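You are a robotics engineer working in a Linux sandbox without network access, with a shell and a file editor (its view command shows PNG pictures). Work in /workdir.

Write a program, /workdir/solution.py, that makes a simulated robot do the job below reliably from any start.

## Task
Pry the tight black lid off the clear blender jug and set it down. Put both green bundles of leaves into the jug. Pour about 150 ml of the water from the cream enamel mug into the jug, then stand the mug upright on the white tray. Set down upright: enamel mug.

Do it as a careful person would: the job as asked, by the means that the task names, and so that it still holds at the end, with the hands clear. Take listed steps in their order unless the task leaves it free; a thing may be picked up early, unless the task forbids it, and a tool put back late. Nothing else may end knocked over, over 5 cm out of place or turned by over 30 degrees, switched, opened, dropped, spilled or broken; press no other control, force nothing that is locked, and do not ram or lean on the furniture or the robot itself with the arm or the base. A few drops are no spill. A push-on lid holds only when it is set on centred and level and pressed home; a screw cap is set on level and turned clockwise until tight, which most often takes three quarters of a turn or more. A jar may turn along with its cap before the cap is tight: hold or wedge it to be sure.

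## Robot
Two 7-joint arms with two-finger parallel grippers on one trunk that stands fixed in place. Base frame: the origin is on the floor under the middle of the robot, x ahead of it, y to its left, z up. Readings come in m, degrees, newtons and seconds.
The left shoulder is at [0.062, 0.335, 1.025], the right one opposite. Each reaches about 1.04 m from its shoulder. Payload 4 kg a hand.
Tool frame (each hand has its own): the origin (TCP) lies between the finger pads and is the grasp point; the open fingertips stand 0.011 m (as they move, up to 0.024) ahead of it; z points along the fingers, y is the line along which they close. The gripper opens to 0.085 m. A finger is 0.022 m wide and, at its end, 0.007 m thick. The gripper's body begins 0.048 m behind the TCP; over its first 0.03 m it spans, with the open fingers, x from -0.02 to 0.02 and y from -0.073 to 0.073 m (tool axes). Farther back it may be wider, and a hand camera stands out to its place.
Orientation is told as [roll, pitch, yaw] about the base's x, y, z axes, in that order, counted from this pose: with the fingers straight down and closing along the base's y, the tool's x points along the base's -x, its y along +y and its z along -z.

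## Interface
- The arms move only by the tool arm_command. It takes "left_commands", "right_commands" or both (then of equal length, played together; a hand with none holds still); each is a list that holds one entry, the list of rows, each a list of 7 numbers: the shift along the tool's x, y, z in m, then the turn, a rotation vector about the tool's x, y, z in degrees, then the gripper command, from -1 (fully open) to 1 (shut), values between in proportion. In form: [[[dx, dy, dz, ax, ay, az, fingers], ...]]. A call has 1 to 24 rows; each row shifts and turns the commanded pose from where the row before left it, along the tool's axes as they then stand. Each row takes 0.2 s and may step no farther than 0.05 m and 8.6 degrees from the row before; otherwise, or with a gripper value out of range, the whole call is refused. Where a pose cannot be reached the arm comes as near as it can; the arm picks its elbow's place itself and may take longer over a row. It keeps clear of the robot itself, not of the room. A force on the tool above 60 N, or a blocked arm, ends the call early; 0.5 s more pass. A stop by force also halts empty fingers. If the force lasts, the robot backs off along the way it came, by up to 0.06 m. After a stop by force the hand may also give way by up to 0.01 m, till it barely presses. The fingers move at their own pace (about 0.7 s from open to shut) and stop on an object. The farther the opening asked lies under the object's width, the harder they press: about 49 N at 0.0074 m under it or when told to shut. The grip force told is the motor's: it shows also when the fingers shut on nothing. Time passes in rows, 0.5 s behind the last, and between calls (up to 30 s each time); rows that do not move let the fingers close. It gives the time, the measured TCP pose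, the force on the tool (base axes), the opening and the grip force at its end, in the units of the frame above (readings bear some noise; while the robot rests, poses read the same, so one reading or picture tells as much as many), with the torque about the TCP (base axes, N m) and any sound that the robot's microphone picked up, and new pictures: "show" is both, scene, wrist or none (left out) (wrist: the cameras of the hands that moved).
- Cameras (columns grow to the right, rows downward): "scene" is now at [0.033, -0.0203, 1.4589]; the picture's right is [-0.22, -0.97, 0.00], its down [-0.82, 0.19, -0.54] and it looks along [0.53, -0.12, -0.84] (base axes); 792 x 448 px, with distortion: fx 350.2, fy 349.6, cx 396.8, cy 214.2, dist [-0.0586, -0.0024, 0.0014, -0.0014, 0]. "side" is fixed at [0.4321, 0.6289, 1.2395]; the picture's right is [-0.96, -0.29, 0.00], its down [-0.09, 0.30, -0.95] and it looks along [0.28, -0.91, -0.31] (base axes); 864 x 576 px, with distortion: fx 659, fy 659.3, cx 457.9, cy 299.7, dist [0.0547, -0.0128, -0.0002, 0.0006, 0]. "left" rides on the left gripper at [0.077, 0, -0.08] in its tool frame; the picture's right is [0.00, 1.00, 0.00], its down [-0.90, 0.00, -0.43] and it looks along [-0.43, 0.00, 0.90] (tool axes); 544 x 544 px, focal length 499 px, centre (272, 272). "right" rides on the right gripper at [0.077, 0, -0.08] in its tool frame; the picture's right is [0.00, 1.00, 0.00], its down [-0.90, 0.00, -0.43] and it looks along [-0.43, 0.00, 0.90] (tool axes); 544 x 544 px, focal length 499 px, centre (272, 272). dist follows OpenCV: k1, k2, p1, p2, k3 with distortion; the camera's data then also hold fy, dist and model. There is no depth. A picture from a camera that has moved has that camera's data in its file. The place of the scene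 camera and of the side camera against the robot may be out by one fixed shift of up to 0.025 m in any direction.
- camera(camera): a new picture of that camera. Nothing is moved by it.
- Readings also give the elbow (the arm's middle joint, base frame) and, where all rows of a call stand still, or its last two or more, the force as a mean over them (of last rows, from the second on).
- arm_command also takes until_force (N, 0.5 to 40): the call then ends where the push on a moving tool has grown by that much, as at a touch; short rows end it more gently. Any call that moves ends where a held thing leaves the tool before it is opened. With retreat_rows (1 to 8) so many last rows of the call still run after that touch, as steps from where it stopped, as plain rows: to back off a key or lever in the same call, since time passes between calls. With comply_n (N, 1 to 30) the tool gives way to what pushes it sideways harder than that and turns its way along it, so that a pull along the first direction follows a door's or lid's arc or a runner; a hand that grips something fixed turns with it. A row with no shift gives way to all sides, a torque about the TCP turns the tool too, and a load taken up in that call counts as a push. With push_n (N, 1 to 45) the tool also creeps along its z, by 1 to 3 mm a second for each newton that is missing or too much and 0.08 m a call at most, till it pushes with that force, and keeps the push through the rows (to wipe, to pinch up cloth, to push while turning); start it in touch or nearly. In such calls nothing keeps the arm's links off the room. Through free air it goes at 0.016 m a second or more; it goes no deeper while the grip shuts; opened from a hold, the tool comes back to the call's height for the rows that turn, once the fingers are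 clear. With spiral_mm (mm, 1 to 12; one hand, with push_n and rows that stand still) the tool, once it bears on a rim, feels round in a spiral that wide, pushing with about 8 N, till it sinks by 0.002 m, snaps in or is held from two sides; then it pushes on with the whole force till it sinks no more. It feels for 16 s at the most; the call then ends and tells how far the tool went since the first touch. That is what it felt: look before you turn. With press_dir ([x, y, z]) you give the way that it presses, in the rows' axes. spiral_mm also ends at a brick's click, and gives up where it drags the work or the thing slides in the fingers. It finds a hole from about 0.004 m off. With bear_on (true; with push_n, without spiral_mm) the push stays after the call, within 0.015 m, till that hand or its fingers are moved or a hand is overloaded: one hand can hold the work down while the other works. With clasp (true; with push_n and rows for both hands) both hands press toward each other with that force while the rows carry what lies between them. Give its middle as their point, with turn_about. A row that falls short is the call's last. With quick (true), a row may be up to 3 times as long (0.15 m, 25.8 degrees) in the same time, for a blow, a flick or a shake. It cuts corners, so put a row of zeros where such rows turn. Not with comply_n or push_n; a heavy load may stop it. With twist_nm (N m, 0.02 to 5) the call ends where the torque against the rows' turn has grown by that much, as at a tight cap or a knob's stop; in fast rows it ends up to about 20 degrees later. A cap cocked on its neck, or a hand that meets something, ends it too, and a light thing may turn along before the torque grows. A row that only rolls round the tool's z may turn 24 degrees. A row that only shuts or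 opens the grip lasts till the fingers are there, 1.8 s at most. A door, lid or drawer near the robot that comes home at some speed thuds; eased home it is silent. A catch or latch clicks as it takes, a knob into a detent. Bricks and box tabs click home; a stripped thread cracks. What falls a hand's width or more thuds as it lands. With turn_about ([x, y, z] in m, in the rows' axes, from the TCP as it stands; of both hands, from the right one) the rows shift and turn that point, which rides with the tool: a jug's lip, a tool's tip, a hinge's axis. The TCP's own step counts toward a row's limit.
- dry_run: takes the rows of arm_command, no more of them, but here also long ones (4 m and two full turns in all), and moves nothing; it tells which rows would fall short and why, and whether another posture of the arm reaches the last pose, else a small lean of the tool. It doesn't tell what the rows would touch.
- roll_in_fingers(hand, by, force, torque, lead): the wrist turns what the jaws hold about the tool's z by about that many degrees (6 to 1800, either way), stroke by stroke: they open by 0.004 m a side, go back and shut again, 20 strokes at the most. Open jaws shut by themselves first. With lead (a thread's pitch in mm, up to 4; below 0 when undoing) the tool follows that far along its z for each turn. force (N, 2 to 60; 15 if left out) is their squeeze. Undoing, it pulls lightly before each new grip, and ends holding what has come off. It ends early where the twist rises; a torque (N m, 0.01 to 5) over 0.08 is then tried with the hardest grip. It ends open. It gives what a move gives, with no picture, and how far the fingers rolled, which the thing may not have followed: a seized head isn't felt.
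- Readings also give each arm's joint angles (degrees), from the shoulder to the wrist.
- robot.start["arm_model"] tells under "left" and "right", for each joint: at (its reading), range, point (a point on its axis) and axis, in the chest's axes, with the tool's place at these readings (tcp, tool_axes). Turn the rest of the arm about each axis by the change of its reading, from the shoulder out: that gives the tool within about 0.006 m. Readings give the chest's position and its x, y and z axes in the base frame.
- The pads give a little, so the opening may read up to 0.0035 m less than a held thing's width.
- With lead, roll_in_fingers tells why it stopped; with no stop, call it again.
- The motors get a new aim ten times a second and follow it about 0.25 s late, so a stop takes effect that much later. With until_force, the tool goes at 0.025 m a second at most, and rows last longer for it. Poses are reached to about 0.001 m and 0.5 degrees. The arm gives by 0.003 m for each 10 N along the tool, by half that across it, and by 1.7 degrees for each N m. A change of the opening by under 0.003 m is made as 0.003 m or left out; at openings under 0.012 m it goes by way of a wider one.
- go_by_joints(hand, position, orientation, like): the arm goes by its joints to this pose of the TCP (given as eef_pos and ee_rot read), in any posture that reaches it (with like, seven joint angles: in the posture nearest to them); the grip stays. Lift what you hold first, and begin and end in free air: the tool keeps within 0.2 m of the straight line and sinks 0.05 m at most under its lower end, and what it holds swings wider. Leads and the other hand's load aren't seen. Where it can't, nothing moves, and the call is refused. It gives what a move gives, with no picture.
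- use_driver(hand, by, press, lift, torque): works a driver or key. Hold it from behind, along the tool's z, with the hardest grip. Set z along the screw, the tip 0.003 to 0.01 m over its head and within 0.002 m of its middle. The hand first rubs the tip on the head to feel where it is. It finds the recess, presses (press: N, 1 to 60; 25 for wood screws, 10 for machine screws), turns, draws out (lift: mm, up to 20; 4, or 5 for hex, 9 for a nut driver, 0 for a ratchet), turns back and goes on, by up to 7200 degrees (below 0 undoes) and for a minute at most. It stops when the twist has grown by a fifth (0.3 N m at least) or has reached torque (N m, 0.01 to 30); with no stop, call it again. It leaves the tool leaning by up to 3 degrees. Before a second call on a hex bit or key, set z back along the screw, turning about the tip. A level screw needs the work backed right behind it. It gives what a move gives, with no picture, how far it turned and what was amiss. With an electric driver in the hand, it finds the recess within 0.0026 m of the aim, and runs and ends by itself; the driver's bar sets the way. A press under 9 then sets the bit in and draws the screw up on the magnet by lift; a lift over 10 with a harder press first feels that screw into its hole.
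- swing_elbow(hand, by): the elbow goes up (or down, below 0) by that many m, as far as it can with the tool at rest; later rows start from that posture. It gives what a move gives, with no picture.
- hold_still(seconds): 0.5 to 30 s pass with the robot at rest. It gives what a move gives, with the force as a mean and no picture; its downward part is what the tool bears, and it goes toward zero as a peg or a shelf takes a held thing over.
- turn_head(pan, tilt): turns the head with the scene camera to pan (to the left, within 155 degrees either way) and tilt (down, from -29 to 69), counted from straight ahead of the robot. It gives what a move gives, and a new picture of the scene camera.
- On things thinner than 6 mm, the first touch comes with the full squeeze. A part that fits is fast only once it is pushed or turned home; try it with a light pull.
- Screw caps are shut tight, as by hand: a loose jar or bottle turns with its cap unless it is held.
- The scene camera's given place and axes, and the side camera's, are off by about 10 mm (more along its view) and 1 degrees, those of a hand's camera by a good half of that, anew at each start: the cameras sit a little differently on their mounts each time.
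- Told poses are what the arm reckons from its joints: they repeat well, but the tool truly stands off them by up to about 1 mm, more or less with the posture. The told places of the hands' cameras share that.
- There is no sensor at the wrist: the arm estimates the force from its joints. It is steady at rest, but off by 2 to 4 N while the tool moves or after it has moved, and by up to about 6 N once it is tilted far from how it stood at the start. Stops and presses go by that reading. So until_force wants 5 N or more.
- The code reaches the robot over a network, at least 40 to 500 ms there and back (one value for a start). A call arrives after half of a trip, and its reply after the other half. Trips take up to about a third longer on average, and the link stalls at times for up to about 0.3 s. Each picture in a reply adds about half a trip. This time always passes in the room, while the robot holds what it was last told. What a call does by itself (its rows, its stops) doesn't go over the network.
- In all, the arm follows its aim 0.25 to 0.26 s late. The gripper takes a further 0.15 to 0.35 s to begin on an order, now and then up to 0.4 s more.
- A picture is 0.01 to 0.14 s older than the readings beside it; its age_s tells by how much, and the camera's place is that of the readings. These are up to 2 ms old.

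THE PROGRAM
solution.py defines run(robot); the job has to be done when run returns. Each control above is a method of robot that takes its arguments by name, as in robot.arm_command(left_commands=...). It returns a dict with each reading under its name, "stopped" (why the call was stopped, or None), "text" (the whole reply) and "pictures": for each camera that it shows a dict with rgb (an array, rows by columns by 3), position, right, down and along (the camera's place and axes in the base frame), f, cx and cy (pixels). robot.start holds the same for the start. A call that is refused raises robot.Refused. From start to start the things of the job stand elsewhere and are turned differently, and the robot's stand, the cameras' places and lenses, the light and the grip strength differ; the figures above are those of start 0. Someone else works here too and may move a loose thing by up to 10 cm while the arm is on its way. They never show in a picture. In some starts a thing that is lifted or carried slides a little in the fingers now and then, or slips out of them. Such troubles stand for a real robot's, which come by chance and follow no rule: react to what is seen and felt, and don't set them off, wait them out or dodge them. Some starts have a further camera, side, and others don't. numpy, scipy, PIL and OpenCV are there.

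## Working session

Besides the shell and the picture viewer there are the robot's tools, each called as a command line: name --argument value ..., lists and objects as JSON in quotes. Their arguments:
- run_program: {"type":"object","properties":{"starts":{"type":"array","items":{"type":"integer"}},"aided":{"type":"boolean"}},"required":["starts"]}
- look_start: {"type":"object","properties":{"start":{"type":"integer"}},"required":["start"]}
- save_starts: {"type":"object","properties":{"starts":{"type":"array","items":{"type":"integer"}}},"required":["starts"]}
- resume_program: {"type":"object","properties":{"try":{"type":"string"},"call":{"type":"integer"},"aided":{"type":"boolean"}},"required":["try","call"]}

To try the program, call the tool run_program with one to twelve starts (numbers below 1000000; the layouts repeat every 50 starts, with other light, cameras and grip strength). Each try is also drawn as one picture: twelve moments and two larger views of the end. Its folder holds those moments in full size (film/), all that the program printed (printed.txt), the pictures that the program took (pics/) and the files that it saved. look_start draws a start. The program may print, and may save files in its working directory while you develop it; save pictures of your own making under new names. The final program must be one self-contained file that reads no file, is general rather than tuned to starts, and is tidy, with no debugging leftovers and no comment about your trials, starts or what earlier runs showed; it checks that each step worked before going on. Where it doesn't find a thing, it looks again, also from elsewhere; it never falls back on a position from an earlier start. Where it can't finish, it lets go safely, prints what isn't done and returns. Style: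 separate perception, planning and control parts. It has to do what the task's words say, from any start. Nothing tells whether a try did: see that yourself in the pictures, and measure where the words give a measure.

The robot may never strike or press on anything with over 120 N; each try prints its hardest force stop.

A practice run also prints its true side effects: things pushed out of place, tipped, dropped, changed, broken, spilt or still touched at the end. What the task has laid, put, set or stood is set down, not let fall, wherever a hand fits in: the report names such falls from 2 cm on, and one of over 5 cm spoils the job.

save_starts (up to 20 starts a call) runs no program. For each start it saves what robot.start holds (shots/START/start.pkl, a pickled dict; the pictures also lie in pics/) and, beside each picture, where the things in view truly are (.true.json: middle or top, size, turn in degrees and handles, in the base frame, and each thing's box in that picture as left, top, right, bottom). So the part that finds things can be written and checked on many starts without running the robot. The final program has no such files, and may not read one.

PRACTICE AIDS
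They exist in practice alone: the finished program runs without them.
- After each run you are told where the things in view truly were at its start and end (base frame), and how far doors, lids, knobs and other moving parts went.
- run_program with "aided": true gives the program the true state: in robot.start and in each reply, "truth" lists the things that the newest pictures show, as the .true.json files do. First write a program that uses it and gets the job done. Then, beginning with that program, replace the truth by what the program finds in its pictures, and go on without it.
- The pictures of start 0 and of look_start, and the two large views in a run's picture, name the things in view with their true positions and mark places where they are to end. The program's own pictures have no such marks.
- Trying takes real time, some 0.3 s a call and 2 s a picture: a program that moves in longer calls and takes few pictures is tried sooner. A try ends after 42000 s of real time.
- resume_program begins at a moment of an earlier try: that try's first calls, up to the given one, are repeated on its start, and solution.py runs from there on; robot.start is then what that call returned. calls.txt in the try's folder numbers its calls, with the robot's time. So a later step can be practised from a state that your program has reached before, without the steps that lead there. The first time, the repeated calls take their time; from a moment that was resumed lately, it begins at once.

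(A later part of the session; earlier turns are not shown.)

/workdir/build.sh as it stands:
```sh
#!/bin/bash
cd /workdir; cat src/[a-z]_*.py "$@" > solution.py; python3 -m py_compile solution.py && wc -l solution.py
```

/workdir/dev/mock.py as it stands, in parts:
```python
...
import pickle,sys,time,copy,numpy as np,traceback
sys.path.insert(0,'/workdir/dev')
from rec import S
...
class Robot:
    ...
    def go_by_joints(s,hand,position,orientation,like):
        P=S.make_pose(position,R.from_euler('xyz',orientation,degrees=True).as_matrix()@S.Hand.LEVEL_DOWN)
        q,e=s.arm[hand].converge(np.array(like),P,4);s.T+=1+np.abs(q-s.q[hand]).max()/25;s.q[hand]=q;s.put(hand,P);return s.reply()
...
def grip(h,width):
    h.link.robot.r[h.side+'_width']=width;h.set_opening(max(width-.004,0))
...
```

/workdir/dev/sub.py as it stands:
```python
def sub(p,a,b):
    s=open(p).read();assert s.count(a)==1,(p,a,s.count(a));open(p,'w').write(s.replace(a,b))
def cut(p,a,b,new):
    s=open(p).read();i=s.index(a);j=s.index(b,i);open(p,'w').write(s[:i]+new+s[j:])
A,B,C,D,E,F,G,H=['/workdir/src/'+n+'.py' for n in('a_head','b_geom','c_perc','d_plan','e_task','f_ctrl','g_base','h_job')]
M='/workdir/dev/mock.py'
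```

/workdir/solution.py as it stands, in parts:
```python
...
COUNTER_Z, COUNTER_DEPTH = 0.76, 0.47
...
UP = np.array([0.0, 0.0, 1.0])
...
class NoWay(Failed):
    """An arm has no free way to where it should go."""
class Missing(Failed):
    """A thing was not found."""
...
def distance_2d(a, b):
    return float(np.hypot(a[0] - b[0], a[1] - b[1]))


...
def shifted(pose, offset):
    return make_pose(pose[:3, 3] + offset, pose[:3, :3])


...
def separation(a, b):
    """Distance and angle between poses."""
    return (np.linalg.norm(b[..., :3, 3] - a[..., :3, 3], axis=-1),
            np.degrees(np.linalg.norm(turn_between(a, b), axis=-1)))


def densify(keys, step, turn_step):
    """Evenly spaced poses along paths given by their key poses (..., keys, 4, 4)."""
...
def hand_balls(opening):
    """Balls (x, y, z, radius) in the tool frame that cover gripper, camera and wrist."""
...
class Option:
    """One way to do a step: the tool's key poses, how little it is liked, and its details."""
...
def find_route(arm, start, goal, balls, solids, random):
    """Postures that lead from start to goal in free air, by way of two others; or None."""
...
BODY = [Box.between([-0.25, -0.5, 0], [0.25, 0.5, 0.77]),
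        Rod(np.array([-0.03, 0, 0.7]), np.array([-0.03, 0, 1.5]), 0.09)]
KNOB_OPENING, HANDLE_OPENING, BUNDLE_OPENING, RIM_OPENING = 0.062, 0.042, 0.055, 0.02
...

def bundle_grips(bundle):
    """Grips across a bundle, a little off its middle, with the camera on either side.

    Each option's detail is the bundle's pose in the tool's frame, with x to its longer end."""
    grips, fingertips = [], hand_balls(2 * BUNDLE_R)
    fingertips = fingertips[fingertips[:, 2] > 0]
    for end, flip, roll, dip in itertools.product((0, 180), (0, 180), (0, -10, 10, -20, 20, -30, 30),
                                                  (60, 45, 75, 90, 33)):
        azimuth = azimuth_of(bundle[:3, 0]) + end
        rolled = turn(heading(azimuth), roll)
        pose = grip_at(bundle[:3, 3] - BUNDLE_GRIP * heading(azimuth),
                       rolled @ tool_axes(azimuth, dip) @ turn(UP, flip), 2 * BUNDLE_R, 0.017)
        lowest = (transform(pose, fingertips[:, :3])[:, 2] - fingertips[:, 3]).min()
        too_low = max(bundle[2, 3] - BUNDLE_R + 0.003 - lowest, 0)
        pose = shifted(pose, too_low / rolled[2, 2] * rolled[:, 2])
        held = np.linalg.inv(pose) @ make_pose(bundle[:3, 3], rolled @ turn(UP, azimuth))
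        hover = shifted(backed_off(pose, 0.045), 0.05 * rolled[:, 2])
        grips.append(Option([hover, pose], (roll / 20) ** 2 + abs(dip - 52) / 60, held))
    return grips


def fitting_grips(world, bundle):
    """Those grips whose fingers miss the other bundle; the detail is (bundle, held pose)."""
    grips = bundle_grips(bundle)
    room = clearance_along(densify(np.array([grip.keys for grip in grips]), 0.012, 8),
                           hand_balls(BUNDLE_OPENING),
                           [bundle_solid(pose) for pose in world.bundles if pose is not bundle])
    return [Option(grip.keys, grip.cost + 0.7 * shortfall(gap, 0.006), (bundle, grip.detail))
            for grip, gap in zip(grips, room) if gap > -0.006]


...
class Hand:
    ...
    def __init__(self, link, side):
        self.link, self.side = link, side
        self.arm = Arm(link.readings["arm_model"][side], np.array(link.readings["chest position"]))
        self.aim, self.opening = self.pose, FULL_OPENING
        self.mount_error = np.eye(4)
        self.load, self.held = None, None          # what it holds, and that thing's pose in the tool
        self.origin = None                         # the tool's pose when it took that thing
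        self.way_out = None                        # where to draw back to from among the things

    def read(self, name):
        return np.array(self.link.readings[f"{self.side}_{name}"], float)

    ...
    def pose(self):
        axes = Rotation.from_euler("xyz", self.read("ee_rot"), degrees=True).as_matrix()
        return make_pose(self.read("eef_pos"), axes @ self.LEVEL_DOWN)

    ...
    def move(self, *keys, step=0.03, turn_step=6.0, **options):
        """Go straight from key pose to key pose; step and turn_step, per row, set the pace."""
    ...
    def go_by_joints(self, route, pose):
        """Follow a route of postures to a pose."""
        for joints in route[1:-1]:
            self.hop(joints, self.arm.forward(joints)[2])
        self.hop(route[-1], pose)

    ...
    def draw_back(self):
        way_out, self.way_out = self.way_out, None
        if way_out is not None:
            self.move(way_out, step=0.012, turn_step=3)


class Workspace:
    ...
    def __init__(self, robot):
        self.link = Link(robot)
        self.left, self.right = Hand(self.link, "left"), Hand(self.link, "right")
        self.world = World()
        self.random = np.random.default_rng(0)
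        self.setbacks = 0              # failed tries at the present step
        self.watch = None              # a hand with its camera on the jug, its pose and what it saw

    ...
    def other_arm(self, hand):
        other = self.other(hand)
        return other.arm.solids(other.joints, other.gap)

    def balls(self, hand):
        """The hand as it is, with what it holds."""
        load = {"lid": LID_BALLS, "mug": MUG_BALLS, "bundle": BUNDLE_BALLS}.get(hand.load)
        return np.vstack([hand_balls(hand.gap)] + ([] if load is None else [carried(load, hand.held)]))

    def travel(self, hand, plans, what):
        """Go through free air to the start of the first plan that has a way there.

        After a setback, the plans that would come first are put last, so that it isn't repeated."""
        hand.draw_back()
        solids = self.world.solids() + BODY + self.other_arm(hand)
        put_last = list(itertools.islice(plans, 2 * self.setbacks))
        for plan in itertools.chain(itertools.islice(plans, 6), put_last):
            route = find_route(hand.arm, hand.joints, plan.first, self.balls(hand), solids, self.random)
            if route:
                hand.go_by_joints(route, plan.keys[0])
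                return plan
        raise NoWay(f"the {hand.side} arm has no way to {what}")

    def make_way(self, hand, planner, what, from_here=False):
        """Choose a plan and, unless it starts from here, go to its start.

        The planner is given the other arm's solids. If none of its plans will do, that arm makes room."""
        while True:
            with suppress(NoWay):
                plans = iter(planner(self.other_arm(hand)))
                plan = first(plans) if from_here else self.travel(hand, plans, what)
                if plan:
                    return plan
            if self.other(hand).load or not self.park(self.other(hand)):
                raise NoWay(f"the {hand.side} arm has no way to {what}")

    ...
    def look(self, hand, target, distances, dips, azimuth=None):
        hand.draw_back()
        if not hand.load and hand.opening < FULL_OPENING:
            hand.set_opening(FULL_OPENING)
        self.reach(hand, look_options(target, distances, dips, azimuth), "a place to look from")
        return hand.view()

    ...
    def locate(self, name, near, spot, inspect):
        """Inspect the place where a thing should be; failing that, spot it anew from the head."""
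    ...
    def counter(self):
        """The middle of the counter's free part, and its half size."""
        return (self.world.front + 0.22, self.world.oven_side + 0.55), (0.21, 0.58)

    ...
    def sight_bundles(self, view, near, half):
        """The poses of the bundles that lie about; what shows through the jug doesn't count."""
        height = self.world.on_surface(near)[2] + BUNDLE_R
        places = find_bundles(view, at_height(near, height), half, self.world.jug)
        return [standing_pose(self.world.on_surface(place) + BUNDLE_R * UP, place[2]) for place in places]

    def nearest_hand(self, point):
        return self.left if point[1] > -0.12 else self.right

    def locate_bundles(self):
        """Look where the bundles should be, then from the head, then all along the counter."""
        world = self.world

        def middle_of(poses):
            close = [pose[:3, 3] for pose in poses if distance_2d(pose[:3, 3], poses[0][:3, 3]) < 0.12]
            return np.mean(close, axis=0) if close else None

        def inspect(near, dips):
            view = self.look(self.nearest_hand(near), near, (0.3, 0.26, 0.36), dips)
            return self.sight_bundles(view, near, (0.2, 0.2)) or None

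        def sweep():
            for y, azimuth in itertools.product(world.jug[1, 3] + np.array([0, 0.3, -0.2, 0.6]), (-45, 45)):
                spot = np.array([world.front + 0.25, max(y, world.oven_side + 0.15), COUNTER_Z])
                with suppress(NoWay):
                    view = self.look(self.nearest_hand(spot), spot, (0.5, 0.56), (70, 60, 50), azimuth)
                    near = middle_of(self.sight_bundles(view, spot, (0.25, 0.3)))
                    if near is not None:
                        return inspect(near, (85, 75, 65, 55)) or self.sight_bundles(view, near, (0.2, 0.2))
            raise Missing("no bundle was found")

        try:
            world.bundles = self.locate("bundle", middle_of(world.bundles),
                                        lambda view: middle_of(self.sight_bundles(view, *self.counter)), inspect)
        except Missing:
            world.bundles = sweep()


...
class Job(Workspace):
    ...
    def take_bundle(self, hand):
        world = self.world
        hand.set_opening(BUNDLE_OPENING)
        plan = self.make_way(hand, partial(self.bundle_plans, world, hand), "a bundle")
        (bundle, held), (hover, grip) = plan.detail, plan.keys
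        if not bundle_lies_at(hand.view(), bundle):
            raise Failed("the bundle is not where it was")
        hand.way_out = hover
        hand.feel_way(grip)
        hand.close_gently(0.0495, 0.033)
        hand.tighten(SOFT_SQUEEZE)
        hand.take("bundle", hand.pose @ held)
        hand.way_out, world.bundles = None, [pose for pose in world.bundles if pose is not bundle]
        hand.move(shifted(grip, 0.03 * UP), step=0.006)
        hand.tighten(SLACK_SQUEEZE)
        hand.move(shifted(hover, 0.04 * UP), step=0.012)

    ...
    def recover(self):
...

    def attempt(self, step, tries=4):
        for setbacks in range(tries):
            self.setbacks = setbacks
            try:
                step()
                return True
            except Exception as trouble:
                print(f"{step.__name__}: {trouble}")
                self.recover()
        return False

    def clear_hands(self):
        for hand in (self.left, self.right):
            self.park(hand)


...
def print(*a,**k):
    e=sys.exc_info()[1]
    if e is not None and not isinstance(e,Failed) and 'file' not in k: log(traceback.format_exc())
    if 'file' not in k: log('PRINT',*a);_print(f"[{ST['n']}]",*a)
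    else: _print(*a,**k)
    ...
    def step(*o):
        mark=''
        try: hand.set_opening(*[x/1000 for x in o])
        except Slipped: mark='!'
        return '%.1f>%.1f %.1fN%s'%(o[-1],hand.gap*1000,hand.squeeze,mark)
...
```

```bash
cd /workdir; cat > /tmp/e2.py <<'EOF'
import sys;sys.path.insert(0,'/workdir/dev')
from sub import *
sub(G,'''        self.setbacks = 0              # failed tries at the present step
''','''        self.setbacks = []             # where the hands had gone when the present step failed
''')
cut(G,'''    def travel(self, hand, plans, what):''','''    def make_way(''','''    def untried_first(self, plans):
        """The plans, with those put last that begin like one that led to a setback."""
        put_last = []
        for plan in plans:
            gaps = [separation(plan.keys[0], pose) for pose in self.setbacks]
            if any(distance < 0.03 and angle < 12 for distance, angle in gaps):
                put_last.append(plan)
            else:
                yield plan
        yield from put_last

    def travel(self, hand, plans, what):
        """Go through free air to the start of the first plan that has a way there."""
        hand.draw_back()
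        solids = self.world.solids() + BODY + self.other_arm(hand)
        for plan in itertools.islice(self.untried_first(plans), 6):
            route = find_route(hand.arm, hand.joints, plan.first, self.balls(hand), solids, self.random)
            if route:
                hand.go_by_joints(route, plan.keys[0])
                return plan
        raise NoWay(f"the {hand.side} arm has no way to {what}")

''')
sub(F,'''        self.way_out = None                        # where to draw back to from among the things
''','''        self.way_out = None                        # where to draw back to from among the things
        self.bound_for = self.pose                 # the end of its latest route through free air
''')
sub(F,'''        """Follow a route of postures to a pose."""
''','''        """Follow a route of postures to a pose."""
        self.bound_for = pose
''')
cut(H,'''    def attempt(self, step, tries=4):''','''    def clear_hands(''','''    def attempt(self, step, tries=6):
        self.setbacks = []
        for _ in range(tries):
            try:
                step()
                return True
            except Exception as trouble:
                print(f"{step.__name__}: {trouble}")
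                self.setbacks += [self.left.bound_for, self.right.bound_for]
                self.recover()
        return False

''')
sub(E,'''        grips.append(Option([hover, pose], (roll / 20) ** 2 + abs(dip - 52) / 60, held))''','''        grips.append(Option([hover, pose, shifted(hover, 0.04 * UP)], (roll / 20) ** 2 + abs(dip - 52) / 60, held))''')
sub(E,'''densify(np.array([grip.keys for grip in grips]), 0.012, 8),
                           hand_balls(BUNDLE_OPENING),''','''densify(np.array([grip.keys[:2] for grip in grips]), 0.012, 8),
                           hand_balls(BUNDLE_OPENING),''')
sub(H,'''        (bundle, held), (hover, grip) = plan.detail, plan.keys
        if not''','''        (bundle, held), (hover, grip, raised) = plan.detail, plan.keys
        world.bundles.sort(key=lambda pose: pose is not bundle)
        if not''')
sub(H,'''        hand.way_out, world.bundles = None, [pose for pose in world.bundles if pose is not bundle]''','''        hand.way_out, world.bundles = None, world.bundles[1:]''')
sub(H,'''        hand.move(shifted(hover, 0.04 * UP), step=0.012)''','''        hand.move(raised, step=0.012)''')
s=open(G).read();i=s.index('    def locate_bundles(self):')
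open(G,'w').write(s[:i]+'''    def inspect_bundles(self, near, dips=(85, 75, 65, 55)):
        """The bundles about a point, the nearest first, from a look that has those in its middle."""
        for _ in range(2):
            view = self.look(self.nearest_hand(near), near, (0.3, 0.26, 0.36), dips)
            found = sorted(self.sight_bundles(view, near, (0.2, 0.2)), key=lambda pose: distance_2d(pose[:3, 3], near))
            if not found or distance_2d(middle_of(found), near) < 0.05:
                break
            near = middle_of(found)
        return found

    def sweep_for_bundles(self):
        """Look all along the counter, from both sides."""
        world = self.world
        for y, azimuth in itertools.product(world.jug[1, 3] + np.array([0, 0.3, -0.2, 0.6]), (-45, 45)):
            spot = np.array([world.front + 0.25, max(y, world.oven_side + 0.15), COUNTER_Z])
            with suppress(NoWay):
                view = self.look(self.nearest_hand(spot), spot, (0.5, 0.56), (70, 60, 50), azimuth)
                found = self.sight_bundles(view, spot, (0.25, 0.3))
                if found:
                    return self.inspect_bundles(middle_of(found)) or found
        raise Missing("no bundle was found")

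    def locate_bundles(self):
        """Look where the bundles should be, then from the head, then all along the counter."""
        known = self.world.bundles
        try:
            found = self.locate("bundle", middle_of(known),
                                lambda view: middle_of(self.sight_bundles(view, *self.counter)),
                                lambda near, dips: self.inspect_bundles(near, dips) or None)
        except Missing:
            found = self.sweep_for_bundles()
        place = found[0][:3, 3]
        if len(found) < len(known) and distance_2d(known[-1][:3, 3], place) > 0.12:
            with suppress(NoWay):
                found += [pose for pose in self.inspect_bundles(known[-1][:3, 3])
                          if distance_2d(pose[:3, 3], place) > 0.04][:1]
        self.world.bundles = found
''')
sub(E,'''def bundle_grips(bundle):''','''def middle_of(bundles):
    """The middle of the first bundle and of any that lies beside it; None if there are none."""
    close = [pose[:3, 3] for pose in bundles if distance_2d(pose[:3, 3], bundles[0][:3, 3]) < 0.12]
    return np.mean(close, axis=0) if close else None


def bundle_grips(bundle):''')
EOF
python3 /tmp/e2.py; ./build.sh; awk 'length>120' solution.py; cat dev/rec.py; (time python3 dev/mock.py 'range(30)') 2>&1 | cut -c1-210
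```

```text
2398 solution.py
import pickle,glob,cv2,numpy as np,sys,importlib.util,warnings
warnings.simplefilter('ignore')
np.set_printoptions(precision=4,suppress=True,linewidth=200)
def load_sol():
    src=''.join(open(f).read() for f in sorted(glob.glob('/workdir/src/[a-z]_*.py')))
    open('/tmp/sol_plain.py','w').write(src)
    sp=importlib.util.spec_from_file_location('sol_plain','/tmp/sol_plain.py');m=importlib.util.module_from_spec(sp);sys.modules['sol_plain']=m;sp.loader.exec_module(m);return m
S=load_sol()
def unpack(v):
    if isinstance(v,tuple) and len(v)==3 and isinstance(v[0],str) and v[0]=='VIEW':
        p,me=v[2];p=dict(p,rgb=cv2.imdecode(p['rgb'],1));w=S.View(p,me);w.n=v[1];w.raw=p['rgb'];return w
    if isinstance(v,str) and v in('JUG','MUG'): return getattr(S,v)
    if isinstance(v,list): return [unpack(x) for x in v]
    return v
def recs(pat,*names):
    for f in sorted(glob.glob(f'/workdir/runs/{pat}*/rec.pkl')):
        for name,a,r,t in pickle.load(open(f,'rb')):
            if not names or name in names: yield f.split('/')[-2],name,unpack(a),r,t
def crop(view,pts,size=260,margin=20,draw=(),gain=1):
    px=view.project(np.asarray(pts));lo,hi=px.min(0)-margin,px.max(0)+margin;c=(lo+hi)/2;s=size/(hi-lo).max()
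    M=np.array([[s,0,size/2-s*c[0]],[0,s,size/2-s*c[1]]])
    im=cv2.warpAffine(np.clip(view.raw*float(gain),0,255).astype(np.uint8)[...,::-1].copy(),M,(size,size),flags=cv2.INTER_CUBIC)
    for P,col in draw:
        for p in view.project(np.asarray(P)): 
            q=M@[*p,1];cv2.circle(im,(int(round(q[0])),int(round(q[1]))),1,col,-1)
    cv2.putText(im,str(view.n),(2,12),0,.45,(0,255,255),1);return im
def sheet(ims,cols,out='/workdir/dev/m1.jpg'):
    ims=list(ims)
    while len(ims)%cols: ims.append(np.zeros_like(ims[0]))
    cv2.imwrite(out,np.vstack([np.hstack(ims[i:i+cols]) for i in range(0,len(ims),cols)]),[1,90])
def axis(t,name='blender jug'):
    v=t[[k for k in t if name in k][0]];d=0.0235 if 'jug' in name else 0.014
    return v[:2]-d*S.heading(v[3])[:2],v[3]
0 T373 cpu26 carry(.59,-.24 .20/120) l dip60 roll0 top74 l dip60 roll0 top74 out20 mug dip45 q1=54 pour lip65 h40 carry(.60,-.44 .20/120)
1 T320 cpu25 l dip60 roll10 top66 l dip60 roll0 top74 out0 mug dip15 q1=8 pour lip-45 h40
2 T381 cpu24 carry(.64,-.30 .29/20) l dip60f roll0 top74 l dip60f roll0 top74 out20 mug dip15 q1=63 pour lip45 h40 carry(.86,-.49 .29/20)
3 T304 cpu17 l dip75f roll10 top74 l dip60 roll0 top74 out0 mug dip15 q1=45 pour lip-90 h40
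4 T296 cpu14 l dip75 roll10 top74 l dip60 roll10 top74 out50 mug dip30 q1=54 pour lip-90 h52
5 T312 cpu24 l dip75f roll0 top74 l dip60 roll0 top74 out20 mug dip15 q1=41 pour lip45 h40
6 T387 cpu24 carry(.79,-.15 TRAY .35/40) l dip60 roll10 top66 l dip60 roll10 top74 out50 mug dip30 q1=39 pour lip90 h70 carry(.67,-.47 .34/40)
7 T360 cpu32 carry(.59,-.25 .15/80) l dip60 roll0 top74 l dip45 roll0 top74 out35 mug dip45 q1=32 pour lip-45 h52 carry(.60,-.40 .15/80)
8 T379 cpu23 carry(.64,-.34 .13/40) l dip60 roll20 top66 l dip45f roll30 top82 out0 mug dip30 q1=47 pour lip-65 h40 carry(.73,-.43 .13/40)
9 T302 cpu27 l dip75f roll0 top74 l dip60f roll0 top74 out0 mug dip45 q1=70 pour lip65 h40
10 T298 cpu25 l dip75f roll0 top74 l dip60 roll0 top74 out50 mug dip30 q1=12 pour lip-45 h70
11 T317 cpu23 l dip75f roll10 top74 l dip60f roll0 top82 out35 mug dip15 q1=50 pour lip65 h52
12 T368 cpu27 carry(.60,-.24 .25/0) l dip60f roll10 top66 l dip60f roll0 top74 out0 mug dip15 q1=8 pour lip-45 h30 carry(.74,-.44 .24/0)
13 T426 cpu33 carry(.59,-.35 .07/100) l dip60f roll10 top66 l dip60f roll10 top74 out0 mug dip15 q1=68 pour lip45 h40 carry(.65,-.39 .07/100)
14 T403 cpu26 carry(.67,-.13 .24/80) l dip75f roll30 top66 r dip60 roll0 top58 out0 mug dip30 q1=50 pour lip45 h30 carry(.80,-.33 .24/80)
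15 T380 cpu29 carry(.60,-.21 .12/80) l dip60 roll10 top66 l dip60 roll0 top74 out0 mug dip30 q1=21 pour lip-45 h30 carry(.70,-.27 .12/80)
16 T365 cpu24 carry(.59,-.26 TRAY .27/80) l dip60f roll0 top74 l dip60f roll0 top74 out50 mug dip15 q1=39 pour lip45 h70 carry(.69,-.51 .27/80)
17 T335 cpu25 l dip60 roll10 top66 l dip60 roll30 top82 out20 mug dip30 q1=55 pour lip65 h40
18 T460 cpu43 carry(.80,.03 .44/40) l dip60 roll10 top66 l dip60 roll10 top82 out50 mug dip15 q1=46 pour lip45 h52 carry(.76,-.41 .44/40)
19 T373 cpu22 l dip75f roll10 top74 l dip60 roll0 top74 out20 mug dip15 q1=53 pour lip-90 h70
20 T386 cpu29 carry(.59,-.24 .15/120) l dip60f roll10 top66 l dip60 roll10 top74 out50 mug dip15 q1=36 pour lip45 h70 carry(.68,-.36 .15/120)
21 T398 cpu27 carry(.59,-.28 .16/80) l dip45 roll10 top42 l dip60 roll30 top82 out20 mug dip15 q1=51 pour lip45 h30 carry(.60,-.44 .16/80)
22 T377 cpu26 carry(.59,-.33 .07/80) l dip60 roll0 top74 l dip60 roll0 top74 out50 mug dip15 q1=76 pour lip45 h70 carry(.60,-.39 .06/80)
23 T354 cpu24 carry(.64,-.19 .18/100) l dip60f roll10 top66 l dip60 roll0 top74 out20 mug dip30 q1=17 pour lip-45 h40 carry(.81,-.23 .17/100)
24 T336 cpu27 l dip45 roll10 top42 l dip60 roll30 top82 out50 mug dip30 q1=30 pour lip-65 h70
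25 T337 cpu22 l dip75f roll10 top74 l dip60 roll0 top74 out0 mug dip30 q1=52 pour lip65 h40
26 T352 cpu25 l dip75 roll20 top66 l dip60 roll10 top74 out20 mug dip15 q1=53 pour lip65 h30
27 T446 cpu35 carry(.75,.01 .43/40) l dip60 roll10 top74 l dip60 roll0 top74 out50 mug dip15 q1=48 pour lip45 h52 carry(.79,-.41 .42/40)
28 T382 cpu27 carry(.62,-.21 .16/120) l dip60 roll10 top66 l dip60 roll20 top82 out50 mug dip15 q1=1 pour lip-45 h52 carry(.61,-.37 .16/120)
29 T332 cpu23 l dip90 roll10 top82 l dip60 roll10 top74 out0 mug dip15 q1=64 pour lip65 h30

real	6m48.941s
user	12m21.442s
sys	0m34.852s
```

```bash
cd /workdir; ./build.sh dev/overlay.py; ls runs | sed -E 's/^[0-9]+_start//' | sed -E 's/[^0-9].*//' | sort -n | uniq | tr '\n' ' '; du -sh runs; df -h . | tail -1
```

```text
2509 solution.py
0 1 2 3 4 5 6 7 8 9 14 15 16 18 21 24 26 50 51 54 57 58 59 60 61 62 63 64 66 67 69 70 72 73 74 75 76 77 78 79 100 106 109 116 117 163 166 214 216 267 319 372 423 474 527 579 2.9G	runs
/dev/vda        252G  4.6G   77G   6% /
```

run_program --starts '[69,75,79,102,108,116,118,121,124,127,104,106]' --aided true

```text
start 69: the program ran to its end; ended at 477 s after 192 calls; force stops 0; side effects: none; picture: runs/053_start69/film.png
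truly, at the start (base frame, m): blender jug middle [0.606, -0.432, 0.853], turned 142.0 degrees; pandan bundle middle [0.564, -0.113, 0.787], turned -99.0 degrees; pandan bundle middle [0.622, -0.124, 0.783], turned -91.0 degrees; enamel cup middle [0.719, 0.086, 0.805], turned -16.0 degrees; draining tray top [0.699, -0.133, 0.764], turned -98.0 degrees; pandan tea box middle [0.655, -0.565, 1.197], turned 0.0 degrees; blender lid middle [0.624, -0.447, 0.963], turned 142.0 degrees
truly, at the end (base frame, m): blender jug middle [0.606, -0.433, 0.853], turned 140.0 degrees; pandan bundle middle [0.617, -0.471, 0.854], turned -157.0 degrees; pandan bundle middle [0.612, -0.429, 0.85], turned 30.0 degrees; enamel cup middle [0.739, -0.165, 0.809], turned -68.0 degrees; draining tray top [0.699, -0.133, 0.764], turned -98.0 degrees; oven heat dial middle [0.585, -1.028, 1.03], turned to 0.0 degrees (shut 0.0, open 270.0); oven timer middle [0.585, -1.028, 0.9], turned to 0.0 degrees (shut 0.0, open 270.0); oven door middle [0.608, -0.746, 0.981], turned to 0.0 degrees (shut 0.0, open 88.0)
truly, parts that move: oven door turns from 0 (shut) to 88 (open) degrees: 0 at the start, 0 to 0 on the way, 0 at the end; waffle maker lid turns from 0 (shut) to 95 (open) degrees: -0 at the start, -0 to -0 on the way, -0 at the end; oven heat dial turns from 0 (shut) to 270 (open) degrees: 0 at the start, 0 to 0 on the way, 0 at the end; oven timer turns from 0 (shut) to 270 (open) degrees: 0 at the start, 0 to 0 on the way, 0 at the end; blender rotor turns from 0 (shut) to 360 (open) degrees: -0 at the start, -2.4 to 0.3 on the way, -2.3 at the end; waffle maker socket switch turns from -7 (shut) to 7 (open) degrees: -7 at the start, -7 to -7 on the way, -7 at the end; oven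 socket switch turns from -7 (shut) to 7 (open) degrees: 7 at the start, 7 to 7 on the way, 7 at the end; sideboard top drawer slides from 0 (shut) to 280 (open) mm: 0 at the start, 0 to 0 on the way, 0 at the end
[173] Poured about 151 ml.
[191] All done.

start 75: the program ran to its end; ended at 436 s after 182 calls; force stops 0; side effects: none; picture: runs/053_start75/film.png
truly, at the start (base frame, m): blender jug middle [0.665, -0.337, 0.853], turned 27.0 degrees; pandan bundle middle [0.648, -0.007, 0.787], turned -99.0 degrees; pandan bundle middle [0.706, -0.018, 0.783], turned -91.0 degrees; enamel cup middle [0.703, 0.203, 0.805], turned -114.0 degrees; draining tray top [0.783, -0.027, 0.764], turned -98.0 degrees
truly, at the end (base frame, m): blender jug middle [0.67, -0.335, 0.853], turned 30.0 degrees; pandan bundle middle [0.649, -0.37, 0.855], turned -41.0 degrees; pandan bundle middle [0.637, -0.327, 0.85], turned 28.0 degrees; enamel cup middle [0.832, -0.028, 0.809], turned -83.0 degrees; draining tray top [0.783, -0.027, 0.764], turned -98.0 degrees; oven heat dial middle [0.585, -1.028, 1.03], turned to 0.0 degrees (shut 0.0, open 270.0); oven timer middle [0.585, -1.028, 0.9], turned to 0.0 degrees (shut 0.0, open 270.0); oven door middle [0.608, -0.746, 0.981], turned to 0.0 degrees (shut 0.0, open 88.0)
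truly, parts that move: oven door turns from 0 (shut) to 88 (open) degrees: 0 at the start, 0 to 0 on the way, 0 at the end; oven heat dial turns from 0 (shut) to 270 (open) degrees: 0 at the start, 0 to 0 on the way, 0 at the end; oven timer turns from 0 (shut) to 270 (open) degrees: 0 at the start, 0 to 0 on the way, 0 at the end; blender rotor turns from 0 (shut) to 360 (open) degrees: 0 at the start, -2.8 to 1.6 on the way, -2.6 at the end; waffle maker lid turns from 0 (shut) to 95 (open) degrees: -0 at the start, -0 to -0 on the way, -0 at the end; waffle maker socket switch turns from -7 (shut) to 7 (open) degrees: -7 at the start, -7 to -7 on the way, -7 at the end; oven socket switch turns from -7 (shut) to 7 (open) degrees: 7 at the start, 7 to 7 on the way, 7 at the end; sideboard top drawer slides from 0 (shut) to 280 (open) mm: 0 at the start, 0 to 0 on the way, 0 at the end
[162] Poured about 146 ml.
[182] All done.

start 79: the program ran to its end; ended at 503 s after 212 calls; force stops 0; side effects: spilled 5 ml or g; something was spilt; picture: runs/053_start79/film.png
truly, at the start (base frame, m): blender jug middle [0.583, -0.457, 0.853], turned 82.0 degrees; pandan bundle middle [0.646, -0.089, 0.787], turned -101.0 degrees; pandan bundle middle [0.704, -0.103, 0.783], turned -93.0 degrees; enamel cup middle [0.634, 0.245, 0.805], turned 0.0 degrees; draining tray top [0.781, -0.115, 0.764], turned -101.0 degrees; blender lid middle [0.58, -0.48, 0.963], turned 82.0 degrees; pandan tea box middle [0.655, -0.615, 1.197], turned 0.0 degrees
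truly, at the end (base frame, m): blender jug middle [0.586, -0.456, 0.853], turned 84.0 degrees; pandan bundle middle [0.598, -0.469, 0.844], turned 80.0 degrees; pandan bundle middle [0.564, -0.481, 0.878], turned -86.0 degrees; enamel cup middle [0.735, -0.105, 0.809], turned -112.0 degrees; draining tray top [0.781, -0.115, 0.764], turned -101.0 degrees; oven heat dial middle [0.585, -1.078, 1.03], turned to 0.0 degrees (shut 0.0, open 270.0); oven door middle [0.608, -0.796, 0.981], turned to 0.0 degrees (shut 0.0, open 88.0); oven timer middle [0.585, -1.078, 0.9], turned to 0.0 degrees (shut 0.0, open 270.0)
truly, parts that move: oven door turns from 0 (shut) to 88 (open) degrees: 0 at the start, 0 to 0 on the way, 0 at the end; oven heat dial turns from 0 (shut) to 270 (open) degrees: 0 at the start, 0 to 0 on the way, 0 at the end; oven timer turns from 0 (shut) to 270 (open) degrees: 0 at the start, 0 to 0 on the way, 0 at the end; blender rotor turns from 0 (shut) to 360 (open) degrees: -0 at the start, -13.5 to -0 on the way, -13.5 at the end; waffle maker socket switch turns from -7 (shut) to 7 (open) degrees: -7 at the start, -7 to -7 on the way, -7 at the end; waffle maker lid turns from 0 (shut) to 95 (open) degrees: -0 at the start, -0 to -0 on the way, -0 at the end; oven socket switch turns from -7 (shut) to 7 (open) degrees: 7 at the start, 7 to 7 on the way, 7 at the end; sideboard top drawer slides from 0 (shut) to 280 (open) mm: 0 at the start, 0 to 0 on the way, 0 at the end
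[152] pour_water: it slipped out of the fingers
[195] Poured about 154 ml.
[211] All done.

start 102: the program ran to its end; ended at 957 s after 382 calls; force stops 0; side effects: none; picture: runs/053_start102/film.png
truly, at the start (base frame, m): blender jug middle [0.857, -0.468, 0.853], turned 91.0 degrees; pandan bundle middle [0.732, 0.008, 0.787], turned -163.0 degrees; pandan bundle middle [0.747, -0.05, 0.783], turned -155.0 degrees; enamel cup middle [0.684, 0.152, 0.805], turned 0.0 degrees; draining tray top [0.772, -0.123, 0.764], turned -163.0 degrees; pandan tea box middle [0.705, -0.615, 1.197], turned 0.0 degrees
truly, at the end (base frame, m): blender jug middle [0.858, -0.46, 0.853], turned 87.0 degrees; pandan bundle middle [0.871, -0.47, 0.851], turned -33.0 degrees; pandan bundle middle [0.851, -0.51, 0.854], turned -46.0 degrees; enamel cup middle [0.76, -0.054, 0.809], turned -60.0 degrees; draining tray top [0.772, -0.123, 0.764], turned -163.0 degrees; oven heat dial middle [0.635, -1.078, 1.03], turned to 0.0 degrees (shut 0.0, open 270.0); oven door middle [0.658, -0.796, 0.981], turned to 0.0 degrees (shut 0.0, open 88.0)
truly, parts that move: oven door turns from 0 (shut) to 88 (open) degrees: 0 at the start, 0 to 0 on the way, 0 at the end; oven heat dial turns from 0 (shut) to 270 (open) degrees: 0 at the start, 0 to 0 on the way, 0 at the end; waffle maker lid turns from 0 (shut) to 95 (open) degrees: -0 at the start, -0 to -0 on the way, -0 at the end; waffle maker socket switch turns from -7 (shut) to 7 (open) degrees: -7 at the start, -7 to -7 on the way, -7 at the end; blender rotor turns from 0 (shut) to 360 (open) degrees: 0 at the start, 0 to 4.4 on the way, 4.4 at the end; oven socket switch turns from -7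 (shut) to 7 (open) degrees: 7 at the start, 7 to 7 on the way, 7 at the end; sideboard top drawer slides from 0 (shut) to 280 (open) mm: 0 at the start, 0 to 0 on the way, 0 at the end; sideboard middle drawer slides from 0 (shut) to 280 (open) mm: 0 at the start, 0 to 0 on the way, 0 at the end
[181] pour_water: too little water ran out
[214] pour_water: it slipped out of the fingers
[273] pour_water: too little water ran out
[305] Poured about 144 ml.
[306] stand_mug: it slipped out of the fingers
[324] stand_mug: it slipped out of the fingers
[382] All done.

start 108: the program ran to its end; ended at 742 s after 303 calls; force stops 0; side effects: none; picture: runs/053_start108/film.png
truly, at the start (base frame, m): blender jug middle [0.708, -0.441, 0.853], turned -172.0 degrees; pandan bundle middle [0.903, -0.087, 0.787], turned 101.0 degrees; pandan bundle middle [0.845, -0.095, 0.783], turned 109.0 degrees; enamel cup middle [0.726, 0.162, 0.805], turned -59.0 degrees; draining tray top [0.769, -0.113, 0.764], turned 101.0 degrees
truly, at the end (base frame, m): blender jug middle [0.703, -0.437, 0.853], turned -180.0 degrees; pandan bundle middle [0.7, -0.436, 0.857], turned -124.0 degrees; pandan bundle middle [0.752, -0.448, 0.855], turned 15.0 degrees; enamel cup middle [0.772, -0.109, 0.809], turned -57.0 degrees; draining tray top [0.769, -0.113, 0.764], turned 101.0 degrees; oven heat dial middle [0.635, -1.028, 1.03], turned to 0.0 degrees (shut 0.0, open 270.0)
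truly, parts that move: oven door turns from 0 (shut) to 88 (open) degrees: 0 at the start, 0 to 0 on the way, 0 at the end; oven heat dial turns from 0 (shut) to 270 (open) degrees: 0 at the start, 0 to 0 on the way, 0 at the end; blender rotor turns from 0 (shut) to 360 (open) degrees: -0 at the start, -1.9 to 0.7 on the way, -1.6 at the end; waffle maker lid turns from 0 (shut) to 95 (open) degrees: -0 at the start, -0 to -0 on the way, -0 at the end; waffle maker socket switch turns from -7 (shut) to 7 (open) degrees: -7 at the start, -7 to -7 on the way, -7 at the end; sideboard top drawer slides from 0 (shut) to 280 (open) mm: 0 at the start, 0 to 0 on the way, 0 at the end; oven socket switch turns from -7 (shut) to 7 (open) degrees: 7 at the start, 7 to 7 on the way, 7 at the end
[123] load_bundle: the bundle is not where it was
[185] pour_water: the mug has slid too far in the fingers
[230] pour_water: the mug has slid too far in the fingers
[264] Poured about 141 ml.
[302] All done.

start 116: the program ran to its end; ended at 537 s after 205 calls; force stops 0; side effects: none; picture: runs/053_start116/film.png
truly, at the start (base frame, m): blender jug middle [0.71, -0.507, 0.853], turned 8.0 degrees; pandan bundle middle [0.675, -0.021, 0.787], turned 168.0 degrees; pandan bundle middle [0.66, -0.079, 0.783], turned 176.0 degrees; enamel cup middle [0.634, 0.125, 0.805], turned 0.0 degrees; draining tray top [0.646, -0.155, 0.764], turned 168.0 degrees; pandan tea box middle [0.655, -0.615, 1.197], turned 0.0 degrees
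truly, at the end (base frame, m): blender jug middle [0.709, -0.507, 0.853], turned 12.0 degrees; pandan bundle middle [0.674, -0.499, 0.91], turned 17.0 degrees; pandan bundle middle [0.694, -0.513, 0.842], turned 28.0 degrees; enamel cup middle [0.713, -0.061, 0.809], turned -37.0 degrees; draining tray top [0.646, -0.155, 0.764], turned 168.0 degrees; oven door middle [0.608, -0.796, 0.981], turned to 0.0 degrees (shut 0.0, open 88.0)
truly, parts that move: oven door turns from 0 (shut) to 88 (open) degrees: 0 at the start, 0 to 0 on the way, 0 at the end; oven heat dial turns from 0 (shut) to 270 (open) degrees: 0 at the start, 0 to 0 on the way, 0 at the end; oven timer turns from 0 (shut) to 270 (open) degrees: 0 at the start, 0 to 0 on the way, 0 at the end; waffle maker lid turns from 0 (shut) to 95 (open) degrees: -0 at the start, -0 to -0 on the way, -0 at the end; blender rotor turns from 0 (shut) to 360 (open) degrees: 0 at the start, -24.6 to 0 on the way, -24.6 at the end; waffle maker socket switch turns from -7 (shut) to 7 (open) degrees: -7 at the start, -7 to -7 on the way, -7 at the end; oven socket switch turns from -7 (shut) to 7 (open) degrees: 7 at the start, 7 to 7 on the way, 7 at the end; sideboard top drawer slides from 0 (shut) to 280 (open) mm: 0 at the start, 0 to 0 on the way, 0 at the end
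[167] Poured about 145 ml.
[205] All done.

start 118: the program ran to its end; ended at 570 s after 239 calls; force stops 0; side effects: none; picture: runs/053_start118/film.png
truly, at the start (base frame, m): blender jug middle [0.747, -0.429, 0.853], turned -135.0 degrees; pandan bundle middle [0.625, -0.126, 0.787], turned -98.0 degrees; pandan bundle middle [0.684, -0.137, 0.783], turned -90.0 degrees; enamel cup middle [0.634, 0.2, 0.805], turned 0.0 degrees; draining tray top [0.761, -0.145, 0.764], turned -98.0 degrees; pandan tea box middle [0.655, -0.615, 1.197], turned 0.0 degrees; blender lid middle [0.764, -0.412, 0.963], turned -135.0 degrees
truly, at the end (base frame, m): blender jug middle [0.744, -0.423, 0.853], turned -135.0 degrees; pandan bundle middle [0.753, -0.395, 0.841], turned -15.0 degrees; pandan bundle middle [0.788, -0.399, 0.882], turned -75.0 degrees; enamel cup middle [0.657, -0.106, 0.809], turned -68.0 degrees; draining tray top [0.761, -0.145, 0.764], turned -98.0 degrees; oven door middle [0.608, -0.796, 0.981], turned to 0.0 degrees (shut 0.0, open 88.0); oven timer middle [0.585, -1.078, 0.9], turned to 0.0 degrees (shut 0.0, open 270.0)
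truly, parts that move: oven door turns from 0 (shut) to 88 (open) degrees: 0 at the start, 0 to 0 on the way, 0 at the end; waffle maker lid turns from 0 (shut) to 95 (open) degrees: -0 at the start, -0 to -0 on the way, -0 at the end; oven heat dial turns from 0 (shut) to 270 (open) degrees: 0 at the start, 0 to 0 on the way, 0 at the end; oven timer turns from 0 (shut) to 270 (open) degrees: 0 at the start, 0 to 0 on the way, 0 at the end; blender rotor turns from 0 (shut) to 360 (open) degrees: -0 at the start, -14.7 to -0 on the way, -12.3 at the end; waffle maker socket switch turns from -7 (shut) to 7 (open) degrees: -7 at the start, -7 to -7 on the way, -7 at the end; oven socket switch turns from -7 (shut) to 7 (open) degrees: 7 at the start, 7 to 7 on the way, 7 at the end; sideboard top drawer slides from 0 (shut) to 280 (open) mm: 0 at the start, 0 to 0 on the way, 0 at the end
[195] Poured about 145 ml.
[239] All done.

start 121: the program ran to its end; ended at 499 s after 223 calls; force stops 0; side effects: none; picture: runs/053_start121/film.png
truly, at the start (base frame, m): blender jug middle [0.623, -0.444, 0.853], turned -1.0 degrees; pandan bundle middle [0.812, -0.128, 0.787], turned 83.0 degrees; pandan bundle middle [0.753, -0.117, 0.783], turned 90.0 degrees; enamel cup middle [0.827, 0.185, 0.805], turned -1.0 degrees; draining tray top [0.676, -0.11, 0.764], turned 83.0 degrees; pandan tea box middle [0.655, -0.565, 1.197], turned 0.0 degrees; blender lid middle [0.599, -0.444, 0.963], turned -1.0 degrees; oven door middle [0.608, -0.746, 0.981], turned to 0.0 degrees (shut 0.0, open 88.0); blender rotor middle [0.599, -0.444, 0.783], turned to 0.0 degrees (shut 0.0, open 360.0); waffle maker middle [0.775, -0.68, 1.204], turned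 -90.0 degrees; waffle maker lid middle [0.778, -0.68, 1.251], turned to -0.0 degrees (shut 0.0, open 95.0)
truly, at the end (base frame, m): blender jug middle [0.621, -0.441, 0.853], turned -4.0 degrees; pandan bundle middle [0.593, -0.417, 0.852], turned 156.0 degrees; pandan bundle middle [0.586, -0.463, 0.854], turned -55.0 degrees; enamel cup middle [0.738, -0.105, 0.809], turned -37.0 degrees; draining tray top [0.676, -0.11, 0.764], turned 83.0 degrees; oven heat dial middle [0.585, -1.028, 1.03], turned to 0.0 degrees (shut 0.0, open 270.0); oven timer middle [0.585, -1.028, 0.9], turned to 0.0 degrees (shut 0.0, open 270.0); oven door middle [0.608, -0.746, 0.981], turned to 0.0 degrees (shut 0.0, open 88.0)
truly, parts that move: oven door turns from 0 (shut) to 88 (open) degrees: 0 at the start, 0 to 0 on the way, 0 at the end; blender rotor turns from 0 (shut) to 360 (open) degrees: 0 at the start, 0 to 1 on the way, 0.2 at the end; waffle maker lid turns from 0 (shut) to 95 (open) degrees: -0 at the start, -0 to -0 on the way, -0 at the end; oven heat dial turns from 0 (shut) to 270 (open) degrees: 0 at the start, 0 to 0 on the way, 0 at the end; oven timer turns from 0 (shut) to 270 (open) degrees: 0 at the start, 0 to 0 on the way, 0 at the end; waffle maker socket switch turns from -7 (shut) to 7 (open) degrees: -7 at the start, -7 to -7 on the way, -7 at the end; sideboard top drawer slides from 0 (shut) to 280 (open) mm: 0 at the start, 0 to 0 on the way, 0 at the end; oven socket switch turns from -7 (shut) to 7 (open) degrees: 7 at the start, 7 to 7 on the way, 7 at the end
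[186] Poured about 180 ml.
[223] All done.

start 124: the program ran to its end; ended at 460 s after 198 calls; force stops 0; side effects: none; picture: runs/053_start124/film.png
truly, at the start (base frame, m): blender jug middle [0.594, -0.276, 0.853], turned -175.0 degrees; pandan bundle middle [0.906, 0.008, 0.787], turned 102.0 degrees; pandan bundle middle [0.847, -0.002, 0.783], turned 110.0 degrees; enamel cup middle [0.566, 0.255, 0.805], turned 87.0 degrees; draining tray top [0.772, -0.021, 0.764], turned 102.0 degrees; blender lid middle [0.617, -0.274, 0.963], turned -175.0 degrees
truly, at the end (base frame, m): blender jug middle [0.592, -0.278, 0.853], turned -172.0 degrees; pandan bundle middle [0.636, -0.262, 0.92], turned 151.0 degrees; pandan bundle middle [0.608, -0.275, 0.842], turned 156.0 degrees; enamel cup middle [0.73, -0.003, 0.809], turned 52.0 degrees; draining tray top [0.772, -0.021, 0.764], turned 102.0 degrees; oven heat dial middle [0.585, -0.978, 1.03], turned to 0.0 degrees (shut 0.0, open 270.0); oven timer middle [0.585, -0.978, 0.9], turned to 0.0 degrees (shut 0.0, open 270.0); oven door middle [0.608, -0.696, 0.981], turned to 0.0 degrees (shut 0.0, open 88.0)
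truly, parts that move: oven door turns from 0 (shut) to 88 (open) degrees: 0 at the start, 0 to 0 on the way, 0 at the end; oven heat dial turns from 0 (shut) to 270 (open) degrees: 0 at the start, 0 to 0 on the way, 0 at the end; oven timer turns from 0 (shut) to 270 (open) degrees: 0 at the start, 0 to 0 on the way, 0 at the end; waffle maker lid turns from 0 (shut) to 95 (open) degrees: -0 at the start, -0 to -0 on the way, -0 at the end; blender rotor turns from 0 (shut) to 360 (open) degrees: -0 at the start, -0 to 4.3 on the way, 4.3 at the end; waffle maker socket switch turns from -7 (shut) to 7 (open) degrees: -7 at the start, -7 to -7 on the way, -7 at the end; sideboard top drawer slides from 0 (shut) to 280 (open) mm: 0 at the start, 0 to 0 on the way, 0 at the end; oven socket switch turns from -7 (shut) to 7 (open) degrees: 7 at the start, 7 to 7 on the way, 7 at the end
[51] pry_lid: the jug is not where it was
[182] Poured about 149 ml.
[198] All done.

start 127: the program ran to its end; ended at 557 s after 251 calls; force stops 0; side effects: blender jug was pushed out of place; picture: runs/053_start127/film.png
truly, at the start (base frame, m): blender jug middle [0.774, -0.425, 0.853], turned -151.0 degrees; pandan bundle middle [0.57, -0.121, 0.787], turned -105.0 degrees; pandan bundle middle [0.626, -0.14, 0.783], turned -97.0 degrees; enamel cup middle [0.634, 0.176, 0.805], turned 0.0 degrees; draining tray top [0.702, -0.157, 0.764], turned -105.0 degrees; pandan tea box middle [0.655, -0.615, 1.197], turned 0.0 degrees
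truly, at the end (base frame, m): blender jug middle [0.814, 0.075, 0.853], turned 162.0 degrees; pandan bundle middle [0.83, 0.06, 0.84], turned 35.0 degrees; pandan bundle middle [0.846, 0.088, 0.891], turned -28.0 degrees; enamel cup middle [0.618, -0.125, 0.809], turned -67.0 degrees; draining tray top [0.702, -0.157, 0.764], turned -105.0 degrees; oven heat dial middle [0.585, -1.078, 1.03], turned to 0.0 degrees (shut 0.0, open 270.0); oven door middle [0.608, -0.796, 0.981], turned to 0.0 degrees (shut 0.0, open 88.0); oven timer middle [0.585, -1.078, 0.9], turned to 0.0 degrees (shut 0.0, open 270.0)
truly, parts that move: oven door turns from 0 (shut) to 88 (open) degrees: 0 at the start, 0 to 0 on the way, 0 at the end; oven heat dial turns from 0 (shut) to 270 (open) degrees: 0 at the start, 0 to 0 on the way, 0 at the end; oven timer turns from 0 (shut) to 270 (open) degrees: 0 at the start, 0 to 0 on the way, 0 at the end; waffle maker socket switch turns from -7 (shut) to 7 (open) degrees: -7 at the start, -7 to -7 on the way, -7 at the end; blender rotor turns from 0 (shut) to 360 (open) degrees: -0 at the start, -0.2 to 1.4 on the way, 1.4 at the end; oven socket switch turns from -7 (shut) to 7 (open) degrees: 7 at the start, 7 to 7 on the way, 7 at the end; waffle maker lid turns from 0 (shut) to 95 (open) degrees: -0 at the start, -0 to -0 on the way, -0 at the end; sideboard top drawer slides from 0 (shut) to 280 (open) mm: 0 at the start, 0 to 0 on the way, 0 at the end
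[50] pry_lid: it slipped out of the fingers
[202] Poured about 144 ml.
[222] return_jug: the right arm has no way to the jug
[227] return_jug: the right arm has no way to the jug
[232] return_jug: the right arm has no way to the jug
[237] return_jug: the right arm has no way to the jug
[242] return_jug: the right arm has no way to the jug
[247] return_jug: the right arm has no way to the jug
[251] Not done: put the jug back in its place

start 104: the program ran to its end; ended at 446 s after 169 calls; force stops 0; side effects: none; picture: runs/053_start104/film.png
truly, at the start (base frame, m): blender jug middle [0.722, -0.35, 0.853], turned 63.0 degrees; pandan bundle middle [0.833, 0.035, 0.787], turned 100.0 degrees; pandan bundle middle [0.774, 0.027, 0.783], turned 108.0 degrees; enamel cup middle [0.789, 0.25, 0.805], turned -84.0 degrees; draining tray top [0.698, 0.011, 0.764], turned 100.0 degrees; pandan tea box middle [0.655, -0.615, 1.197], turned 0.0 degrees; oven door middle [0.608, -0.796, 0.981], turned to 0.0 degrees (shut 0.0, open 88.0)
truly, at the end (base frame, m): blender jug middle [0.723, -0.348, 0.853], turned 66.0 degrees; pandan bundle middle [0.738, -0.354, 0.916], turned 83.0 degrees; pandan bundle middle [0.707, -0.369, 0.845], turned 157.0 degrees; enamel cup middle [0.689, 0.027, 0.809], turned -157.0 degrees; draining tray top [0.698, 0.011, 0.764], turned 100.0 degrees; oven heat dial middle [0.585, -1.078, 1.03], turned to 0.0 degrees (shut 0.0, open 270.0); oven door middle [0.608, -0.796, 0.981], turned to 0.0 degrees (shut 0.0, open 88.0); oven timer middle [0.585, -1.078, 0.9], turned to 0.0 degrees (shut 0.0, open 270.0)
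truly, parts that move: oven door turns from 0 (shut) to 88 (open) degrees: 0 at the start, 0 to 0 on the way, 0 at the end; oven heat dial turns from 0 (shut) to 270 (open) degrees: 0 at the start, 0 to 0 on the way, 0 at the end; oven timer turns from 0 (shut) to 270 (open) degrees: 0 at the start, 0 to 0 on the way, 0 at the end; blender rotor turns from 0 (shut) to 360 (open) degrees: -0 at the start, -2.3 to 0.3 on the way, -2.3 at the end; waffle maker lid turns from 0 (shut) to 95 (open) degrees: -0 at the start, -0 to -0 on the way, -0 at the end; waffle maker socket switch turns from -7 (shut) to 7 (open) degrees: -7 at the start, -7 to -7 on the way, -7 at the end; oven socket switch turns from -7 (shut) to 7 (open) degrees: 7 at the start, 7 to 7 on the way, 7 at the end; sideboard top drawer slides from 0 (shut) to 280 (open) mm: 0 at the start, 0 to 0 on the way, 0 at the end
[152] Poured about 148 ml.
[169] All done.

start 106: the program ran to its end; ended at 530 s after 224 calls; force stops 0; side effects: none; picture: runs/053_start106/film.png
truly, at the start (base frame, m): blender jug middle [0.668, -0.452, 0.853], turned 84.0 degrees; pandan bundle middle [0.614, -0.182, 0.787], turned -89.0 degrees; pandan bundle middle [0.674, -0.184, 0.783], turned -81.0 degrees; enamel cup middle [0.719, 0.087, 0.805], turned -108.0 degrees; draining tray top [0.751, -0.179, 0.764], turned -89.0 degrees; blender lid middle [0.666, -0.475, 0.963], turned 84.0 degrees; pandan tea box middle [0.705, -0.615, 1.197], turned 0.0 degrees
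truly, at the end (base frame, m): blender jug middle [0.668, -0.448, 0.853], turned 85.0 degrees; pandan bundle middle [0.651, -0.483, 0.845], turned -20.0 degrees; pandan bundle middle [0.676, -0.45, 0.854], turned -29.0 degrees; enamel cup middle [0.634, -0.153, 0.809], turned -142.0 degrees; draining tray top [0.751, -0.179, 0.764], turned -89.0 degrees; oven door middle [0.658, -0.796, 0.981], turned to 0.0 degrees (shut 0.0, open 88.0)
truly, parts that move: oven door turns from 0 (shut) to 88 (open) degrees: 0 at the start, 0 to 0 on the way, 0 at the end; waffle maker lid turns from 0 (shut) to 95 (open) degrees: -0 at the start, -0 to -0 on the way, -0 at the end; oven heat dial turns from 0 (shut) to 270 (open) degrees: 0 at the start, 0 to 0 on the way, 0 at the end; blender rotor turns from 0 (shut) to 360 (open) degrees: -0 at the start, -0 to 10.8 on the way, 5.8 at the end; waffle maker socket switch turns from -7 (shut) to 7 (open) degrees: -7 at the start, -7 to -7 on the way, -7 at the end; oven socket switch turns from -7 (shut) to 7 (open) degrees: 7 at the start, 7 to 7 on the way, 7 at the end; sideboard top drawer slides from 0 (shut) to 280 (open) mm: 0 at the start, 0 to 0 on the way, 0 at the end; sideboard middle drawer slides from 0 (shut) to 280 (open) mm: 0 at the start, 0 to 0 on the way, 0 at the end
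[77] set_lid_down: it slipped out of the fingers
[184] Poured about 142 ml.
[224] All done.
```

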